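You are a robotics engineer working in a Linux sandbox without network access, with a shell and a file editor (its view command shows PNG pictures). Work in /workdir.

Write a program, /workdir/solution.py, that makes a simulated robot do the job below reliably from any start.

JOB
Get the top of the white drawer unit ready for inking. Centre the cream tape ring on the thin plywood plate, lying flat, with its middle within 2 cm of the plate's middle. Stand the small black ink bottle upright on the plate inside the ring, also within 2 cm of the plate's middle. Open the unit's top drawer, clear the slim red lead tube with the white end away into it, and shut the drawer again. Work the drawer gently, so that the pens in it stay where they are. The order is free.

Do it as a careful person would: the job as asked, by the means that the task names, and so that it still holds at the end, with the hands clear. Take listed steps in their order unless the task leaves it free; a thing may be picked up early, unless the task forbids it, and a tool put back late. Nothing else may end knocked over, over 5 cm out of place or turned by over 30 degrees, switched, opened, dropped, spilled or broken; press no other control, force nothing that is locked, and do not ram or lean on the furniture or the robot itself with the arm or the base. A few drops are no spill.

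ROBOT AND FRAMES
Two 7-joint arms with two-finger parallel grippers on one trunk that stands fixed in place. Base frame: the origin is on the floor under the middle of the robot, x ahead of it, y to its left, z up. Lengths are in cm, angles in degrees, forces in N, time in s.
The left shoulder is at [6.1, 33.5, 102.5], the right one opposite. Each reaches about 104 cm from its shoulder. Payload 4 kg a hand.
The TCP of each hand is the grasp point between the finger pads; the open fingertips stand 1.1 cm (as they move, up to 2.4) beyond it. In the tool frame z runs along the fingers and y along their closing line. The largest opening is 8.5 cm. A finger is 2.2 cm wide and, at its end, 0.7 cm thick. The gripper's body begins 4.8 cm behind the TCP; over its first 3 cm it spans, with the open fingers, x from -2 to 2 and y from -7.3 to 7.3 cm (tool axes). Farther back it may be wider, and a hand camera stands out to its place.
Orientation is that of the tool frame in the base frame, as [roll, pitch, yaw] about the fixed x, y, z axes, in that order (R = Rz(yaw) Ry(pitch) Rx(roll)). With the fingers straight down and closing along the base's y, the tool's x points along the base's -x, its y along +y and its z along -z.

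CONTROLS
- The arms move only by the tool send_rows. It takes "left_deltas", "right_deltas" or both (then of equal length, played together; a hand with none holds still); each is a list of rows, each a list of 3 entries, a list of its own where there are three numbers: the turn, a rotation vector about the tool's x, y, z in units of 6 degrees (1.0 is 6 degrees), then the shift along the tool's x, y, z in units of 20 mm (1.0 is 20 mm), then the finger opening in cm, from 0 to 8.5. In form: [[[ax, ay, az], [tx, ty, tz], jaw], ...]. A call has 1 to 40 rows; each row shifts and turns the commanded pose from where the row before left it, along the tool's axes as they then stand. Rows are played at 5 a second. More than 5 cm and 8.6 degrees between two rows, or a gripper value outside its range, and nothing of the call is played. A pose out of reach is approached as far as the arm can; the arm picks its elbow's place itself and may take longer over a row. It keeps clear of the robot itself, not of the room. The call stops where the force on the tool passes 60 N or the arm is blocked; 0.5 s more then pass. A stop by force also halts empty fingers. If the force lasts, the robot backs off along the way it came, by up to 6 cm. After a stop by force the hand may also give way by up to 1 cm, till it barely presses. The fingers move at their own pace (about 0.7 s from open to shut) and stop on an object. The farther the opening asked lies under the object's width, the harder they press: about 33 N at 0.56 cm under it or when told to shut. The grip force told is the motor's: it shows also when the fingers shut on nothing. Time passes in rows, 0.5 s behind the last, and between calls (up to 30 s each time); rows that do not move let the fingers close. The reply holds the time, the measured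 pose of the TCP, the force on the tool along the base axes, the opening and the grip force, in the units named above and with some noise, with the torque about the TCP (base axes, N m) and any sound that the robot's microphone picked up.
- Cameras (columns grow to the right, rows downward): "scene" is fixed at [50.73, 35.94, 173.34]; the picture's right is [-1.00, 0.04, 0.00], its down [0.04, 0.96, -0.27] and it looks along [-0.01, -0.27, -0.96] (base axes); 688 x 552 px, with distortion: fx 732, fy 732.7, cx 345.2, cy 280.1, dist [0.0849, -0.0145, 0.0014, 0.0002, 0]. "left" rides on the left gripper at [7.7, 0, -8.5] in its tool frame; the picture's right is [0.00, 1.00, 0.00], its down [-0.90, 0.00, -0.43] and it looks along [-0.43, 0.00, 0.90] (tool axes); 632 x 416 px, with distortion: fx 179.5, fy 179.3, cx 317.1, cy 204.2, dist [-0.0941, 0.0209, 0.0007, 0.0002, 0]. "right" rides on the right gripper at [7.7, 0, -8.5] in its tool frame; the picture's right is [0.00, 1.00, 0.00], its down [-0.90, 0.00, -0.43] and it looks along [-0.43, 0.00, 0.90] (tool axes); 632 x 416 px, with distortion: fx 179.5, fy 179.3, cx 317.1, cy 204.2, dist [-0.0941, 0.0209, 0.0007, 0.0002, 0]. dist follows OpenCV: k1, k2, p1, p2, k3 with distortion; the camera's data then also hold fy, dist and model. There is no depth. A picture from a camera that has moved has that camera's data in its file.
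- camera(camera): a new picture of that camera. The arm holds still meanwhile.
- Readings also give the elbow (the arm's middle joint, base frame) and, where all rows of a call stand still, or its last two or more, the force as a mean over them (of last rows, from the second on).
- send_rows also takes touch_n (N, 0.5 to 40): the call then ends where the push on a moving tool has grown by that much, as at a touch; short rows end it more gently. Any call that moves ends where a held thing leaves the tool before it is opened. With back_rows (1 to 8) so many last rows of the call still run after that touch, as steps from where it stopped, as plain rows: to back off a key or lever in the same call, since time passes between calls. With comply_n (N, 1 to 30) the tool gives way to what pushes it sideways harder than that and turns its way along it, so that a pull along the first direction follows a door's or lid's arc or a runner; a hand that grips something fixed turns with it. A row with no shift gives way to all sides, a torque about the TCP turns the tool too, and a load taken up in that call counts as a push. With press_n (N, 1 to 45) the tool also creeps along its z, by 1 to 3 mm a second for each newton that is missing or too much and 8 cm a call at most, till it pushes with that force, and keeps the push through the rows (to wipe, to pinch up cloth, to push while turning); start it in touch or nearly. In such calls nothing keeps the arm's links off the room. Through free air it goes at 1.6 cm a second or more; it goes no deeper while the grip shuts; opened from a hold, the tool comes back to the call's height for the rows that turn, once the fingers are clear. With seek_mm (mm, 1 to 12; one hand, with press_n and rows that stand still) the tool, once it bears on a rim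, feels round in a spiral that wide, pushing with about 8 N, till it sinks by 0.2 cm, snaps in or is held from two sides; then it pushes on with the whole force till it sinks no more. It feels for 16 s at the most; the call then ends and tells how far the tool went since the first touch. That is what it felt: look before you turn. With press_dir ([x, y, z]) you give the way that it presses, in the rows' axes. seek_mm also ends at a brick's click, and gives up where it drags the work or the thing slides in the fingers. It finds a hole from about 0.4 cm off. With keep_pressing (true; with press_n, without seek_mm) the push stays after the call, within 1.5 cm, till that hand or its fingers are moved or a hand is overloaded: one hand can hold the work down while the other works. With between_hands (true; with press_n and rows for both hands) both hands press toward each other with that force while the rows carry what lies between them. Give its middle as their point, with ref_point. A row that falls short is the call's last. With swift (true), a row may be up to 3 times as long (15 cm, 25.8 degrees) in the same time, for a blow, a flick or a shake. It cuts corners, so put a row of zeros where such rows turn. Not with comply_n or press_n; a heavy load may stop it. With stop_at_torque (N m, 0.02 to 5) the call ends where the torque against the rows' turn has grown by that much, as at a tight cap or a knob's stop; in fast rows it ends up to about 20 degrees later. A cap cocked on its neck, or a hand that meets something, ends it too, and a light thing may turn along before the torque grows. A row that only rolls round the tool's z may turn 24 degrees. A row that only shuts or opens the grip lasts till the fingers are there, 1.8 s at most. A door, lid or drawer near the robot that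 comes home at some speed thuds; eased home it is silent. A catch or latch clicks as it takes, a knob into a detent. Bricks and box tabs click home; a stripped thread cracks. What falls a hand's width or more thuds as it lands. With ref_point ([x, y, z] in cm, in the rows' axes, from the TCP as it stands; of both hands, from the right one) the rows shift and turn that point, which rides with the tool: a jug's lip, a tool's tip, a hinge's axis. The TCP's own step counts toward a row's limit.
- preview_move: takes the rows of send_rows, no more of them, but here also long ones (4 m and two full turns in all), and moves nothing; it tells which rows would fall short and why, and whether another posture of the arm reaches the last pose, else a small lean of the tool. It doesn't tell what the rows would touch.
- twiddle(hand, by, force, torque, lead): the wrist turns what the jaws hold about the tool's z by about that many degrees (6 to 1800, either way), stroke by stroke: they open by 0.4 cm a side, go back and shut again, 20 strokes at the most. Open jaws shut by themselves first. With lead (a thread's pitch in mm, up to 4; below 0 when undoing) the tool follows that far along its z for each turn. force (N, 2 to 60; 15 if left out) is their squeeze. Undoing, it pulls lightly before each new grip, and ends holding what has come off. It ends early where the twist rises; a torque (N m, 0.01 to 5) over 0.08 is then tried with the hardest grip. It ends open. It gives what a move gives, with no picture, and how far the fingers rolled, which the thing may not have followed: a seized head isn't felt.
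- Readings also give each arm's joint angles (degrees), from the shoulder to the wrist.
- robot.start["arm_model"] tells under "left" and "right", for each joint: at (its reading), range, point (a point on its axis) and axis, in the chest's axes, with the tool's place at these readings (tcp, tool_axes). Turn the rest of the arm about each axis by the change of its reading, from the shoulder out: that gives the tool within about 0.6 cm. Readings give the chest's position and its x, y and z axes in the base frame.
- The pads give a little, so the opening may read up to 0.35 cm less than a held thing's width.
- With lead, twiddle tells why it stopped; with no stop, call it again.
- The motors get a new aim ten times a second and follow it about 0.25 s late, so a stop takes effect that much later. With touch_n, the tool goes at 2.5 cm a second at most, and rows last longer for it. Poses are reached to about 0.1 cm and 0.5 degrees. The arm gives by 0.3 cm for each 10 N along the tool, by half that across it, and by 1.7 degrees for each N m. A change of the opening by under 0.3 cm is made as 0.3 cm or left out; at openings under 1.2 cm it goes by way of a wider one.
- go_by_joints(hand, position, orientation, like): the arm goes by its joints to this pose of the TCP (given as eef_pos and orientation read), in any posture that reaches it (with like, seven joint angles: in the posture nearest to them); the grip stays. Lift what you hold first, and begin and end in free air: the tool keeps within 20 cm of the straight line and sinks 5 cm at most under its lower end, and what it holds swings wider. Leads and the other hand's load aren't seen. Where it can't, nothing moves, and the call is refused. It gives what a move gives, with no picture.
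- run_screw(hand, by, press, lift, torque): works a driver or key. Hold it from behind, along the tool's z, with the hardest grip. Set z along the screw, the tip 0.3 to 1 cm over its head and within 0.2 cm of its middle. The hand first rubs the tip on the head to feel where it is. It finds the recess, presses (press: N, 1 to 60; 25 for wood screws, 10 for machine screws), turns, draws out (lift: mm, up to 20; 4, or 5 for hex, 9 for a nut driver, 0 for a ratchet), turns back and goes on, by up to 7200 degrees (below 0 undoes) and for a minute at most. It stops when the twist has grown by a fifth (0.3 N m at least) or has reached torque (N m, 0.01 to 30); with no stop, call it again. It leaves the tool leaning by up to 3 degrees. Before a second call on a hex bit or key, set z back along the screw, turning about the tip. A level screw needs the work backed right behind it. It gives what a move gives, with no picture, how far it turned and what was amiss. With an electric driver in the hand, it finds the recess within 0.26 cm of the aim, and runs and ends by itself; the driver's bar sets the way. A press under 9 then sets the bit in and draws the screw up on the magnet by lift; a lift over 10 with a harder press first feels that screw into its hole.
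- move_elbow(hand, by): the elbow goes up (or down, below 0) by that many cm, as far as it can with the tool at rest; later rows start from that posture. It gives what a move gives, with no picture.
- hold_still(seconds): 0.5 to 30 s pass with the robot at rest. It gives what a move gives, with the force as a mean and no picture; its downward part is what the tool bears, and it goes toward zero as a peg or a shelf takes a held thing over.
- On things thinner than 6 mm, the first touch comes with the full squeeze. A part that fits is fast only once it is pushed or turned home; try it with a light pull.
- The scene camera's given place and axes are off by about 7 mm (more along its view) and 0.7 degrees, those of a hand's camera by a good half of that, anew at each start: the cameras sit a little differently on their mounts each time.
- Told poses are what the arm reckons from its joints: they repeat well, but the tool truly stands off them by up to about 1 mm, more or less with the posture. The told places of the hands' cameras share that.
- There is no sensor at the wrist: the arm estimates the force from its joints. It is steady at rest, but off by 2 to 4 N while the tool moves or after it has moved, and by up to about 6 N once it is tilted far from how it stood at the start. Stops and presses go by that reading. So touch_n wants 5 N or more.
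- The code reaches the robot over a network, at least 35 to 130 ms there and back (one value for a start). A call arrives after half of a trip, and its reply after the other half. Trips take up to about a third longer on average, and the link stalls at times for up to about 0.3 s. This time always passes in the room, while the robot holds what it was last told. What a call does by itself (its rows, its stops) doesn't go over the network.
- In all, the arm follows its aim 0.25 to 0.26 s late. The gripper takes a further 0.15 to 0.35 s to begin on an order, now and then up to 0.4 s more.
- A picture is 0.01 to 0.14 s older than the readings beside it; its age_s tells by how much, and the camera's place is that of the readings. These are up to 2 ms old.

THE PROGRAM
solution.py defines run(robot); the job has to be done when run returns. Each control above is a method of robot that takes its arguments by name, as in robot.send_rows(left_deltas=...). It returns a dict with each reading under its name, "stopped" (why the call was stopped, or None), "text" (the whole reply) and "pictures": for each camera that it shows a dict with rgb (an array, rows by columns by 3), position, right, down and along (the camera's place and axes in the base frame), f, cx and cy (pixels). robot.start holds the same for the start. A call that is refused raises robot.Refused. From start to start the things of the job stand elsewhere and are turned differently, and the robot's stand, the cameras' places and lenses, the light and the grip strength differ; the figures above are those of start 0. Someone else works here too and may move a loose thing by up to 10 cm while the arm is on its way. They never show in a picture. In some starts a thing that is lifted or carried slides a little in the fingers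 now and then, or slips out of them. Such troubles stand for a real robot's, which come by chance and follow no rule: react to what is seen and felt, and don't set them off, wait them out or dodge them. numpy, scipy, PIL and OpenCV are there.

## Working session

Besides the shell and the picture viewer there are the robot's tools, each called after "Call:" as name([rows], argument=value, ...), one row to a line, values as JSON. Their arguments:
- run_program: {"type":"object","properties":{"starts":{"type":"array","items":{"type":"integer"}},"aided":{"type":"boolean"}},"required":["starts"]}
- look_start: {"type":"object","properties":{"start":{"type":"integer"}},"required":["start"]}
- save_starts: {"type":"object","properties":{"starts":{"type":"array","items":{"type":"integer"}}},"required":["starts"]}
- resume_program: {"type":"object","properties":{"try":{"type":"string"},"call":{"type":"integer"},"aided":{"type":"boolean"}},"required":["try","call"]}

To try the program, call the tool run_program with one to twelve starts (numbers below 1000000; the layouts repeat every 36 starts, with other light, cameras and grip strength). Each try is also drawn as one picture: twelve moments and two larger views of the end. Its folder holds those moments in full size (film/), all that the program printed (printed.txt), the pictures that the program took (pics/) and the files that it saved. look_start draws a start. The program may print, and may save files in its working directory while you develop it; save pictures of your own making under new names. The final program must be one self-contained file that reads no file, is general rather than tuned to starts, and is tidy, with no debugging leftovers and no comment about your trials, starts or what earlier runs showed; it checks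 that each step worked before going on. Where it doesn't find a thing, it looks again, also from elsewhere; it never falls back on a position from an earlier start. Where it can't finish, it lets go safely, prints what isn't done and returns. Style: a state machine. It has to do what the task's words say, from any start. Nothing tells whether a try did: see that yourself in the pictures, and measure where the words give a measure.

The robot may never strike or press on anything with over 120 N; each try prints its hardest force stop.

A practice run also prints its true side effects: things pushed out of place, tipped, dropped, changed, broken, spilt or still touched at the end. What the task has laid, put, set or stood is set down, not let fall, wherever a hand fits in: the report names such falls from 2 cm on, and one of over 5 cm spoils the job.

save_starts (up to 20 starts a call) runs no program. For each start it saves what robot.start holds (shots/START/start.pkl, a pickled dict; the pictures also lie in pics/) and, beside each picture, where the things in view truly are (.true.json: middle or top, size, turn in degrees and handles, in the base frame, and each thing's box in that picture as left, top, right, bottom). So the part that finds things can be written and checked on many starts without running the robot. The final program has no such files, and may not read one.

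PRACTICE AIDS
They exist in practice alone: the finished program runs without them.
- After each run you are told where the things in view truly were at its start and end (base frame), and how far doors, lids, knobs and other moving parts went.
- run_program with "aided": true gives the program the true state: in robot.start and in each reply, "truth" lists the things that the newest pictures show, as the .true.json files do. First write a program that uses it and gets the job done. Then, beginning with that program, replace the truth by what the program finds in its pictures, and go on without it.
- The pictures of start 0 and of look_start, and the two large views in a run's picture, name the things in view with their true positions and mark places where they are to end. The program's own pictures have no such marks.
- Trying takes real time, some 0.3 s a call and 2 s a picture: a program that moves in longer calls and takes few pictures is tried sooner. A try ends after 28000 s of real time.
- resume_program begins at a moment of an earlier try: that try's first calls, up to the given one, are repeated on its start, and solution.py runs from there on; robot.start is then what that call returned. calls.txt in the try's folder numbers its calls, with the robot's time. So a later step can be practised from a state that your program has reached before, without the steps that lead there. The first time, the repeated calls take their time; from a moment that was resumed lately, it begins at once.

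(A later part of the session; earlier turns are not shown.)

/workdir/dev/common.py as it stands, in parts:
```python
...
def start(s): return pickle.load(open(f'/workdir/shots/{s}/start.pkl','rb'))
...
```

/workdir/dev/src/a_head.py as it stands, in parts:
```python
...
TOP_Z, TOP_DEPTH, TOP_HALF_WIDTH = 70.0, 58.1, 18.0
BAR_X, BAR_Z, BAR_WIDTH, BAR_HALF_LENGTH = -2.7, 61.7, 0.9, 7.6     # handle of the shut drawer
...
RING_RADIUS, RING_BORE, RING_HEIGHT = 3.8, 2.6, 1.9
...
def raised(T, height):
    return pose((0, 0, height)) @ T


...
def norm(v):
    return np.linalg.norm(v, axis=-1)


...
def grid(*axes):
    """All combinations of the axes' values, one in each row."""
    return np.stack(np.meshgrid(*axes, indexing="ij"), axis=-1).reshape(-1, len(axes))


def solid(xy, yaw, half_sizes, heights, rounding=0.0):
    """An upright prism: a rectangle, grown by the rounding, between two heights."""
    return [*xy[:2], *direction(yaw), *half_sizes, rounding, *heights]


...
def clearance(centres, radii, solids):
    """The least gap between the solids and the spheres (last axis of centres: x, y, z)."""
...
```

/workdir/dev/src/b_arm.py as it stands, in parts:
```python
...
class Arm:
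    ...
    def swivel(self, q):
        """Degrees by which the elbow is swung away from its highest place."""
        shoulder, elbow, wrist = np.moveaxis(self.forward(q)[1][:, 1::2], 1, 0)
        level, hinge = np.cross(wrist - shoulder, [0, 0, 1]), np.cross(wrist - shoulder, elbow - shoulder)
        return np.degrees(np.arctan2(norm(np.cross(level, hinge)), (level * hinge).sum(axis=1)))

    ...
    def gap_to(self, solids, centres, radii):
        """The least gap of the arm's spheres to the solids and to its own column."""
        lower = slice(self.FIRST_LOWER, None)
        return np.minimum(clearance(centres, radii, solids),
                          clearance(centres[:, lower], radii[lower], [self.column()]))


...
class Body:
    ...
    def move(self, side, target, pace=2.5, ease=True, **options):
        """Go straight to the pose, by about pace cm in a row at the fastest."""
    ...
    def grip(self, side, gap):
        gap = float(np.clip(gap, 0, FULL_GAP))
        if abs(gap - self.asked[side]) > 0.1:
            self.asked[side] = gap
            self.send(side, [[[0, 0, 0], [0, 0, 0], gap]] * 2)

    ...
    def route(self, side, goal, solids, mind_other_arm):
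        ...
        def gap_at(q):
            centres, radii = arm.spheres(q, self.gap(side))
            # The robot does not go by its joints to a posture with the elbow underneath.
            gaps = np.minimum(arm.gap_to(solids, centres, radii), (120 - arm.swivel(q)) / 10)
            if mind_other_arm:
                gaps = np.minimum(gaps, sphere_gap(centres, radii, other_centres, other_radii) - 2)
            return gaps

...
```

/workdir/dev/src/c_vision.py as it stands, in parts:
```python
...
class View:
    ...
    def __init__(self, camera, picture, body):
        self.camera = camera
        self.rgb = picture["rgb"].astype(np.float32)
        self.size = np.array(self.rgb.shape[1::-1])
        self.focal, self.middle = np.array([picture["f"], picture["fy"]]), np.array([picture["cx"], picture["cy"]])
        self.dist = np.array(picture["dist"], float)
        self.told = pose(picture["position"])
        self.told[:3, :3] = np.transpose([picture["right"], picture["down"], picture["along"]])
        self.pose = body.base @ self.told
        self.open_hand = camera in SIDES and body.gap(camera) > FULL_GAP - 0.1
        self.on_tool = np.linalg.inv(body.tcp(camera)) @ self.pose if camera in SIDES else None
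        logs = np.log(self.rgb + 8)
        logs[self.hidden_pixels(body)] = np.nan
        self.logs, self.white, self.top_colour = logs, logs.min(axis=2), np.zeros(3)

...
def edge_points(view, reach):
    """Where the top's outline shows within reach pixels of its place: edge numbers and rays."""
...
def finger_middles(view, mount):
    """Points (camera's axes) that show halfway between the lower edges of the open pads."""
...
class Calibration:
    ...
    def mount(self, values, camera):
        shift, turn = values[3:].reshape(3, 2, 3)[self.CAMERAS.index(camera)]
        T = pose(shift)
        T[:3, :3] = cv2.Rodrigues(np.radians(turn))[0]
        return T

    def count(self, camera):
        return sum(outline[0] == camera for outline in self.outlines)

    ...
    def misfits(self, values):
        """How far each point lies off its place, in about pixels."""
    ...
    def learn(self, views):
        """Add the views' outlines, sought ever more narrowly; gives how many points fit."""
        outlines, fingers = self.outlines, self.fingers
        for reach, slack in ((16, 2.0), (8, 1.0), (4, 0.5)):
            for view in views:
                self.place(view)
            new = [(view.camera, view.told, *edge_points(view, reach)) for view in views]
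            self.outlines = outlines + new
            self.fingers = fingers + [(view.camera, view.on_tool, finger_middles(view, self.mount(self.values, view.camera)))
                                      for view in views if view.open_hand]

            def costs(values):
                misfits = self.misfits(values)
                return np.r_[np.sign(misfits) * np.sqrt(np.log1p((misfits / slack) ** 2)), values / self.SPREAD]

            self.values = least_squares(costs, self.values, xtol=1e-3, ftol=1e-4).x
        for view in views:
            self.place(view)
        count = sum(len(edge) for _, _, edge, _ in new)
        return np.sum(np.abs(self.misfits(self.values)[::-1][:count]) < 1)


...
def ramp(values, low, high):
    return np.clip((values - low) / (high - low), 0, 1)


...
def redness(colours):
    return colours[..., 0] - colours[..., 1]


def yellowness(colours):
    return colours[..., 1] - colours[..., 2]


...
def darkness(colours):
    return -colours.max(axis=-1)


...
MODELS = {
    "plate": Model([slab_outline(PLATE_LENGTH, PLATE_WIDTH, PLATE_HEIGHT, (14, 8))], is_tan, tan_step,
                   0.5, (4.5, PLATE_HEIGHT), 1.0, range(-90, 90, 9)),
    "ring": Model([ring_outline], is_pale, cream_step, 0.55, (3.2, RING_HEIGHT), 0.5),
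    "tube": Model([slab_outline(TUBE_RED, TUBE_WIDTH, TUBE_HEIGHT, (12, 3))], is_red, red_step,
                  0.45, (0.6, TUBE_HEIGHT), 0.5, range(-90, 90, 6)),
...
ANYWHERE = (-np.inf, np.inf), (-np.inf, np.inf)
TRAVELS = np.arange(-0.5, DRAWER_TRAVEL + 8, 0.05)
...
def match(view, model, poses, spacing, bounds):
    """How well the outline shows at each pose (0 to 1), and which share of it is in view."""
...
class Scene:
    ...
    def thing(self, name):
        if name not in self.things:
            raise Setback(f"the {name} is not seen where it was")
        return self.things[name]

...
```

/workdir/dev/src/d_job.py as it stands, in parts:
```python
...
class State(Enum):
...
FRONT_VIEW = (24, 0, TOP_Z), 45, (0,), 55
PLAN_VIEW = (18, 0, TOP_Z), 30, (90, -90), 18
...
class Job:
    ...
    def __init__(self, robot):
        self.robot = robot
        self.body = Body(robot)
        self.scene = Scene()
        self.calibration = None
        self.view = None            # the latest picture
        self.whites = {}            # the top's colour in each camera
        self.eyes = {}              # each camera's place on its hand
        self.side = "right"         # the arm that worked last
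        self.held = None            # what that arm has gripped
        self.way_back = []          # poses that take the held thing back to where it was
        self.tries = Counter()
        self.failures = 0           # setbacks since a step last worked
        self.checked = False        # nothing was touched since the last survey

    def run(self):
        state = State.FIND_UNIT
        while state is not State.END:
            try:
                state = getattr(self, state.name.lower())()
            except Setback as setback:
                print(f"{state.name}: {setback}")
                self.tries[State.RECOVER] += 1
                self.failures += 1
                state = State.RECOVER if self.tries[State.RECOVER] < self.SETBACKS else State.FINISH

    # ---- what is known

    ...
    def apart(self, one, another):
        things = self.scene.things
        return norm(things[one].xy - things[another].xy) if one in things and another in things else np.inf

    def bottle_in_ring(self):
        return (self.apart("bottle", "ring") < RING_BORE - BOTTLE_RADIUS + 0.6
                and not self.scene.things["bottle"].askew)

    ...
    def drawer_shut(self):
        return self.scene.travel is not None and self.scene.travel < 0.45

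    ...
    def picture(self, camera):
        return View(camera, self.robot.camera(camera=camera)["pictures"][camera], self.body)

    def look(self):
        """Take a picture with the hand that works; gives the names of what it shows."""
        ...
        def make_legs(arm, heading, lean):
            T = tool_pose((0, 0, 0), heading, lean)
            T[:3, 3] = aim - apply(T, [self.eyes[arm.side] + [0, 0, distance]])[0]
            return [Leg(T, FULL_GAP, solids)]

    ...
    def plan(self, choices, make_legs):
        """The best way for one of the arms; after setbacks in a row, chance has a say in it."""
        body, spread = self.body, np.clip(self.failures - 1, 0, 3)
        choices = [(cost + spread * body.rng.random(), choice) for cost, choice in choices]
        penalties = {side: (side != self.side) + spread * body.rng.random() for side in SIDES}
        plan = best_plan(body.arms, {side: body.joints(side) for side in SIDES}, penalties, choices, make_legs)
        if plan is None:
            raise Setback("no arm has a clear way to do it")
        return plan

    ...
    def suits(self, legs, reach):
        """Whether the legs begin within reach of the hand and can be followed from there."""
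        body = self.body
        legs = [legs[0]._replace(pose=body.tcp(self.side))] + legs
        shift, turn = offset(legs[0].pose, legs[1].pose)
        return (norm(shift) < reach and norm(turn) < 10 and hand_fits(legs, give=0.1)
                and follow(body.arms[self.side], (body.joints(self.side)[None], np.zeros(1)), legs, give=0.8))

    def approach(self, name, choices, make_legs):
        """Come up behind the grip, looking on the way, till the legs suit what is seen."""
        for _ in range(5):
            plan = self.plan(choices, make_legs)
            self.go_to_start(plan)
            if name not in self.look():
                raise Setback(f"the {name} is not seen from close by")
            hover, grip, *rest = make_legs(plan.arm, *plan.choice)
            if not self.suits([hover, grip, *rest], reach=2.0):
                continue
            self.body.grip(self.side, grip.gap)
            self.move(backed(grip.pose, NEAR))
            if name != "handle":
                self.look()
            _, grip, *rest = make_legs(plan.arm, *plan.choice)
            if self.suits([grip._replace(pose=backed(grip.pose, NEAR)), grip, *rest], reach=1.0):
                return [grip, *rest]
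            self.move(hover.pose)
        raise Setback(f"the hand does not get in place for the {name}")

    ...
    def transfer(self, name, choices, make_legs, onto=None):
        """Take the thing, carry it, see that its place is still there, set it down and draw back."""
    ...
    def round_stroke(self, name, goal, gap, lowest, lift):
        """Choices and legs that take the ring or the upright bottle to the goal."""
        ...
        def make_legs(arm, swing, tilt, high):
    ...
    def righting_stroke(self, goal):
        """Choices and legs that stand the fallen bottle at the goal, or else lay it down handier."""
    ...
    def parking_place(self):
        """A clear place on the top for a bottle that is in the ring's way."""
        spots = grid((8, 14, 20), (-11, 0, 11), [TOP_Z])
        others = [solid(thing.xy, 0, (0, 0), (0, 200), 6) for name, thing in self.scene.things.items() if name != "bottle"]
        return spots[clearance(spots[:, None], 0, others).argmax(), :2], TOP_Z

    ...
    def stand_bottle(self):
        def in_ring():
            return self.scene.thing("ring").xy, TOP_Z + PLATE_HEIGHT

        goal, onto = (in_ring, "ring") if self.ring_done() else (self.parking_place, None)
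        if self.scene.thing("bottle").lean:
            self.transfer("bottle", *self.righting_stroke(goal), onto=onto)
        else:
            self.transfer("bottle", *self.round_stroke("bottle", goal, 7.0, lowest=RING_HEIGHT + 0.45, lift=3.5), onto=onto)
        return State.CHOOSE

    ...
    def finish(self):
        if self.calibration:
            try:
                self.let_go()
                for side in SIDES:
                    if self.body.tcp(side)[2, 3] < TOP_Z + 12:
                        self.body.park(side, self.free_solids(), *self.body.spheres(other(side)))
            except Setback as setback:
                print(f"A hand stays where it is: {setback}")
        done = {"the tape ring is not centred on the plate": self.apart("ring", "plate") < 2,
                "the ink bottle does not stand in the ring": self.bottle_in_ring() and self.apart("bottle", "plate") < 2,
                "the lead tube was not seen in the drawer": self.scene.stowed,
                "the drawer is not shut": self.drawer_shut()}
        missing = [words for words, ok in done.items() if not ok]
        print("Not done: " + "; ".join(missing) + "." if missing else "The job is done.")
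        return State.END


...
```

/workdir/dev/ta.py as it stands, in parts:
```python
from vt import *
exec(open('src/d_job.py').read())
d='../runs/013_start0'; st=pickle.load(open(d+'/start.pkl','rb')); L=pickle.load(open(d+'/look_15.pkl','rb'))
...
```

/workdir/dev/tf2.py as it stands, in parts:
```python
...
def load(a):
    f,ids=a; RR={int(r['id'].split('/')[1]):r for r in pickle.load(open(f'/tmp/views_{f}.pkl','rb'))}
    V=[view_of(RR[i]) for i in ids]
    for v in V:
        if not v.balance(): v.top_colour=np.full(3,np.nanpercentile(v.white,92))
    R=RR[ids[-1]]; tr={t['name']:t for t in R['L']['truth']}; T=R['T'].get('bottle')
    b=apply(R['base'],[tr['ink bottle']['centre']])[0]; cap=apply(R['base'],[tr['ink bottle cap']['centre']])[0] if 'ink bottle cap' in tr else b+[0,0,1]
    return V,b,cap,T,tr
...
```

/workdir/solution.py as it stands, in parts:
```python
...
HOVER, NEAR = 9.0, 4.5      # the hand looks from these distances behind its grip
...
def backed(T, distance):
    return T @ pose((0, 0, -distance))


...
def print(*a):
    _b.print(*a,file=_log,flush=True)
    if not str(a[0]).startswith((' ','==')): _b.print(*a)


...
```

```bash
cd /workdir/dev; python3 - <<'E'
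import pickle,glob,collections
c=collections.Counter()
for f in glob.glob('/workdir/shots/*/start.pkl')+glob.glob('/workdir/runs/*/start.pkl'):
    st=pickle.load(open(f,'rb'))
    for k,p in st['pictures'].items(): c[(k,p.get('model'),len(p.get('dist',[])),p['rgb'].shape)]+=1
print(c)
def sub(p,a,b):
    s=open(p).read(); assert s.count(a)==1,(p,a,s.count(a)); open(p,'w').write(s.replace(a,b))
B,C,D='src/b_arm.py','src/c_vision.py','src/d_job.py'
sub(B,'''            # The robot does not go by its joints to a posture with the elbow underneath.
            gaps = np.minimum(arm.gap_to(solids, centres, radii), (120 - arm.swivel(q)) / 10)
''','''            elbow_up = (120 - arm.swivel(q)) / 10
            gaps = np.minimum(arm.gap_to(solids, centres, radii), elbow_up)
''')
sub(C,'''        """Add the views' outlines, sought ever more narrowly; gives how many points fit."""''','''        """Add the views' outlines, sought ever more narrowly, and fit anew."""''')
sub(C,'''        count = sum(len(edge) for _, _, edge, _ in new)
        return np.sum(np.abs(self.misfits(self.values)[::-1][:count]) < 1)
''','')
sub(C,'''            new = [(view.camera, view.told, *edge_points(view, reach)) for view in views]
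            self.outlines = outlines + new
            self.fingers = fingers + [(view.camera, view.on_tool, finger_middles(view, self.mount(self.values, view.camera)))
                                      for view in views if view.open_hand]
''','''            self.outlines = outlines + [(view.camera, view.told, *edge_points(view, reach)) for view in views]
            self.fingers = fingers + [
                (view.camera, view.on_tool, finger_middles(view, self.mount(self.values, view.camera)))
                for view in views if view.open_hand]
''')
sub(C,'''        self.focal, self.middle = np.array([picture["f"], picture["fy"]]), np.array([picture["cx"], picture["cy"]])
        self.dist = np.array(picture["dist"], float)
''','''        self.focal = np.array([picture["f"], picture.get("fy", picture["f"])])
        self.middle = np.array([picture["cx"], picture["cy"]])
        self.dist = np.array(picture.get("dist", [0] * 5), float)
''')
sub(D,'''            except Setback as setback:
                print(f"{state.name}: {setback}")
                self.tries[State.RECOVER] += 1
                self.failures += 1
                state = State.RECOVER if self.tries[State.RECOVER] < self.SETBACKS else State.FINISH
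''','''            except Setback as setback:
                print(f"{state.name}: {setback}")
                self.tries[State.RECOVER] += 1
                self.failures += 1
                hopeful = self.calibration and self.tries[State.RECOVER] < self.SETBACKS
                state = State.RECOVER if hopeful else State.FINISH
''')
sub(D,'''            if not self.suits([hover, grip, *rest], reach=2.0):
                continue
            self.body.grip(self.side, grip.gap)
            self.move(backed(grip.pose, NEAR))
            if name != "handle":
                self.look()
            _, grip, *rest = make_legs(plan.arm, *plan.choice)
            if self.suits([grip._replace(pose=backed(grip.pose, NEAR)), grip, *rest], reach=1.0):
                return [grip, *rest]
            self.move(hover.pose)
''','''            if self.suits([hover, grip, *rest], reach=2.0):
                self.body.grip(self.side, grip.gap)
                self.move(backed(grip.pose, NEAR))
                if name != "handle":
                    self.look()
                _, grip, *rest = make_legs(plan.arm, *plan.choice)
                if self.suits([grip._replace(pose=backed(grip.pose, NEAR)), grip, *rest], reach=1.0):
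                    return [grip, *rest]
                self.move(hover.pose)
            self.failures += 1
''')
sub(D,'''        self.failures = 0           # setbacks since a step last worked''','''        self.failures = 0           # attempts in vain since a step last worked''')
sub(D,"after setbacks in a row, chance has a say in it","after failures in a row, chance has a say in it")
E
./build.sh final; awk 'length>120{print FILENAME":"FNR": "length": "$0}' src/[a-d]_*.py; python3 -m pyflakes ../solution.py 2>&1 | head; python3 - <<'E'
import re,collections,ast
s=open('/workdir/solution.py').read(); t=ast.parse(s)
names=set()
for n in ast.walk(t):
    if isinstance(n,(ast.FunctionDef,ast.ClassDef)): names.add(n.name)
    if isinstance(n,ast.Name) and isinstance(n.ctx,ast.Store): names.add(n.id)
    if isinstance(n,ast.Attribute) and isinstance(n.ctx,ast.Store): names.add(n.attr)
    if isinstance(n,ast.arg): names.add(n.arg)
print([n for n in names if len(re.findall(r'\b'+n+r'\b',s))<2])
E
```

```text
Counter({('scene', 'radial', 5, (552, 688, 3)): 80, ('right', 'radial', 5, (416, 632, 3)): 80, ('left', 'radial', 5, (416, 632, 3)): 80})
src/c_vision.py:243: 122:     sides = [grid(np.linspace(-0.9, 0.9, counts[0]), (-1, 1), [0]), grid((-1, 1), np.linspace(-0.7, 0.7, counts[1]), [0])]
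src/c_vision.py:334: 122:     return ramp(darkness(colours), 1.5, 1.1) * ramp(redness(colours), 0.45, 0.3) * ramp(yellowness(colours), -0.12, -0.04)
src/c_vision.py:587: 124:         scores = match(view, MODELS["handle"], grid(-TRAVELS, [0], [0], [BAR_Z], [0]), spacings[:, None, None], ANYWHERE)[0]
src/d_job.py:363: 123:         others = [solid(thing.xy, 0, (0, 0), (0, 200), 6) for name, thing in self.scene.things.items() if name != "bottle"]
src/d_job.py:395: 121:         usual = [PLAN_VIEW, FRONT_VIEW] if self.tries else [FRONT_VIEW, PLAN_VIEW]     # so that it ends clear of the top
src/d_job.py:469: 124:             self.transfer("bottle", *self.round_stroke("bottle", goal, 7.0, lowest=RING_HEIGHT + 0.45, lift=3.5), onto=onto)
src/d_job.py:487: 121:             body.move(side, raised(here, TOP_Z + 5 - here[2, 3]) if in_drawer else backed(here, 7), pace=1.0, touch_n=15)
src/d_job.py:505: 121:                 "the ink bottle does not stand in the ring": self.bottle_in_ring() and self.apart("bottle", "plate") < 2,
python3.13: No module named pyflakes
['shut_drawer', 'find_unit', 'choose', 'recover', 'finish', 'stand_bottle', 'stow_tube', 'centre_ring', 'open_drawer']
```

```bash
cd /workdir/dev; python3 - <<'E'
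def sub(p,a,b):
    s=open(p).read(); assert s.count(a)==1,(p,a,s.count(a)); open(p,'w').write(s.replace(a,b))
B,C,D='src/b_arm.py','src/c_vision.py','src/d_job.py'
sub(C,'''    sides = [grid(np.linspace(-0.9, 0.9, counts[0]), (-1, 1), [0]), grid((-1, 1), np.linspace(-0.7, 0.7, counts[1]), [0])]
    local = np.vstack(sides) * [length / 2, width / 2, 0]
    outward = np.vstack([sides[0] * [0, 1, 0], sides[1] * [1, 0, 0]])
''','''    flanks = grid(np.linspace(-0.9, 0.9, counts[0]), (-1, 1), [0])
    ends = grid((-1, 1), np.linspace(-0.7, 0.7, counts[1]), [0])
    local = np.vstack([flanks, ends]) * [length / 2, width / 2, 0]
    outward = np.vstack([flanks * [0, 1, 0], ends * [1, 0, 0]])
''')
sub(C,'''    return ramp(darkness(colours), 1.5, 1.1) * ramp(redness(colours), 0.45, 0.3) * ramp(yellowness(colours), -0.12, -0.04)
''','''    return (ramp(darkness(colours), 1.5, 1.1) * ramp(redness(colours), 0.45, 0.3)
            * ramp(yellowness(colours), -0.12, -0.04))
''')
sub(C,'''        scores = match(view, MODELS["handle"], grid(-TRAVELS, [0], [0], [BAR_Z], [0]), spacings[:, None, None], ANYWHERE)[0]
''','''        poses = grid(-TRAVELS, [0], [0], [BAR_Z], [0])
        scores = match(view, MODELS["handle"], poses, spacings[:, None, None], ANYWHERE)[0]
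''')
sub(D,'''        others = [solid(thing.xy, 0, (0, 0), (0, 200), 6) for name, thing in self.scene.things.items() if name != "bottle"]
        return spots[clearance(spots[:, None], 0, others).argmax(), :2], TOP_Z
''','''        others = [thing.xy for name, thing in self.scene.things.items() if name != "bottle"]
        return max(spots, key=lambda spot: min((norm(spot - xy) for xy in others), default=0)), TOP_Z
''')
sub(D,"spots = grid((8, 14, 20), (-11, 0, 11), [TOP_Z])","spots = grid((8, 14, 20), (-11, 0, 11))")
sub(D,'''        usual = [PLAN_VIEW, FRONT_VIEW] if self.tries else [FRONT_VIEW, PLAN_VIEW]     # so that it ends clear of the top
''','''        # Once work has begun, a survey ends in front of the unit, with the hand clear of the top.
        usual = [PLAN_VIEW, FRONT_VIEW] if self.tries else [FRONT_VIEW, PLAN_VIEW]
''')
sub(D,'''            self.transfer("bottle", *self.righting_stroke(goal), onto=onto)
        else:
            self.transfer("bottle", *self.round_stroke("bottle", goal, 7.0, lowest=RING_HEIGHT + 0.45, lift=3.5), onto=onto)
''','''            stroke = self.righting_stroke(goal)
        else:
            stroke = self.round_stroke("bottle", goal, 7.0, lowest=RING_HEIGHT + 0.45, lift=3.5)
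        self.transfer("bottle", *stroke, onto=onto)
''')
sub(D,'''            body.move(side, raised(here, TOP_Z + 5 - here[2, 3]) if in_drawer else backed(here, 7), pace=1.0, touch_n=15)
''','''            away = raised(here, TOP_Z + 5 - here[2, 3]) if in_drawer else backed(here, 7)
            body.move(side, away, pace=1.0, touch_n=15)
''')
sub(D,'''        done = {"the tape ring is not centred on the plate": self.apart("ring", "plate") < 2,
                "the ink bottle does not stand in the ring": self.bottle_in_ring() and self.apart("bottle", "plate") < 2,
                "the lead tube was not seen in the drawer": self.scene.stowed,
                "the drawer is not shut": self.drawer_shut()}
        missing = [words for words, ok in done.items() if not ok]
''','''        checks = [(self.apart("ring", "plate") < 2, "the tape ring is not centred on the plate"),
                  (self.bottle_in_ring(), "the ink bottle does not stand in the ring"),
                  (self.apart("bottle", "plate") < 2, "the ink bottle is not at the plate's middle"),
                  (self.scene.stowed, "the lead tube was not seen in the drawer"),
                  (self.drawer_shut(), "the drawer is not shut")]
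        missing = [words for passed, words in checks if not passed]
''')
E
awk 'length>120{print FILENAME":"FNR": "length": "$0}' src/[a-d]_*.py; python3 mock.py 3 0 5 9 10 22 105 | cut -c1-300; ./build.sh trace
```

```text
0 t170 cpu6 hops29 <moved lead tube [17.6 -5.3 70.4] -118> r[30,55] r[60,18] OPEN:r[62,90,-30] STOW:r[30,33] STOW:l[0,0,-2,0,[-10.2,-6.5],180,True] SHUT:l[36,-90,0] CENT:l[0,12,F] STAN:l[0,12,F] l[-90,5] l[0,55] <The job is done.>
5 t175 cpu4 hops26 <moved lead tube [11.8  4.3 70.4] -164> r[0,55] r[75,18] OPEN:r[36,-90,0] STOW:r[0,33] STOW:r[180,12,0,0,[-10.2,-6.5],0,F] SHUT:r[36,-90,0] CENT:r[0,48,F] STAN:r[-30,53,F] r[75,18] r[0,55] <The job is done.>
9 t186 cpu9 hops38 <moved ink bottle [ 24.5 -15.9  73.3] -45> r[0,55] r[-30,18] OPEN:r[62,90,-15] STOW:r[15,33] STOW:r[0,12,0,0,[-10.2,-6.5],0,F] SHUT:r[62,90,-15] CENT:r[0,42,F] <STAND_BOTTLE: no arm has a clear way to do it> r[30,18] r[15,55] <STAND_BOTTLE: no arm has a clear way to do it> r[15,18
10 t181 cpu4 hops27 <moved lead tube [10.8  8.7 70.4] 155> r[0,55] r[75,18] OPEN:r[36,-90,0] STOW:r[0,33] STOW:l[0,0,0,0,[-11.7,-6.5],0,F] SHUT:l[36,90,-15] CENT:l[0,24,F] STAN:l[0,24,F] l[-75,5] r[0,55] <The job is done.>
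22 t204 cpu96 hops44 <moved lead tube [11.4 14.9 70.4] -155> r[0,55] r[30,18] OPEN:r[62,90,-30] STOW:r[30,33] STOW:l[0,12,0,0,[-10.2,-6.5],0,F] <STOW_TUBE: no clear way for the left arm> r[30,18] r[0,55] r[0,18] STOW:r[0,18] STOW:l[0,12,0,0,[-10.2,-6.5],0,F] <STOW_TUBE: no clear way for the left arm
105 t194 cpu12 hops33 <moved ink bottle [22.7 -8.  73.3] -45> r[0,55] r[-30,18] OPEN:r[62,90,-15] STOW:r[15,33] STOW:l[180,0,0,0,[-10.2,-6.5],180,F] SHUT:l[54,-90,0] CENT:l[30,24,F] STAN:l[30,24,F] l[-75,5] l[0,55] <The job is done.>
```

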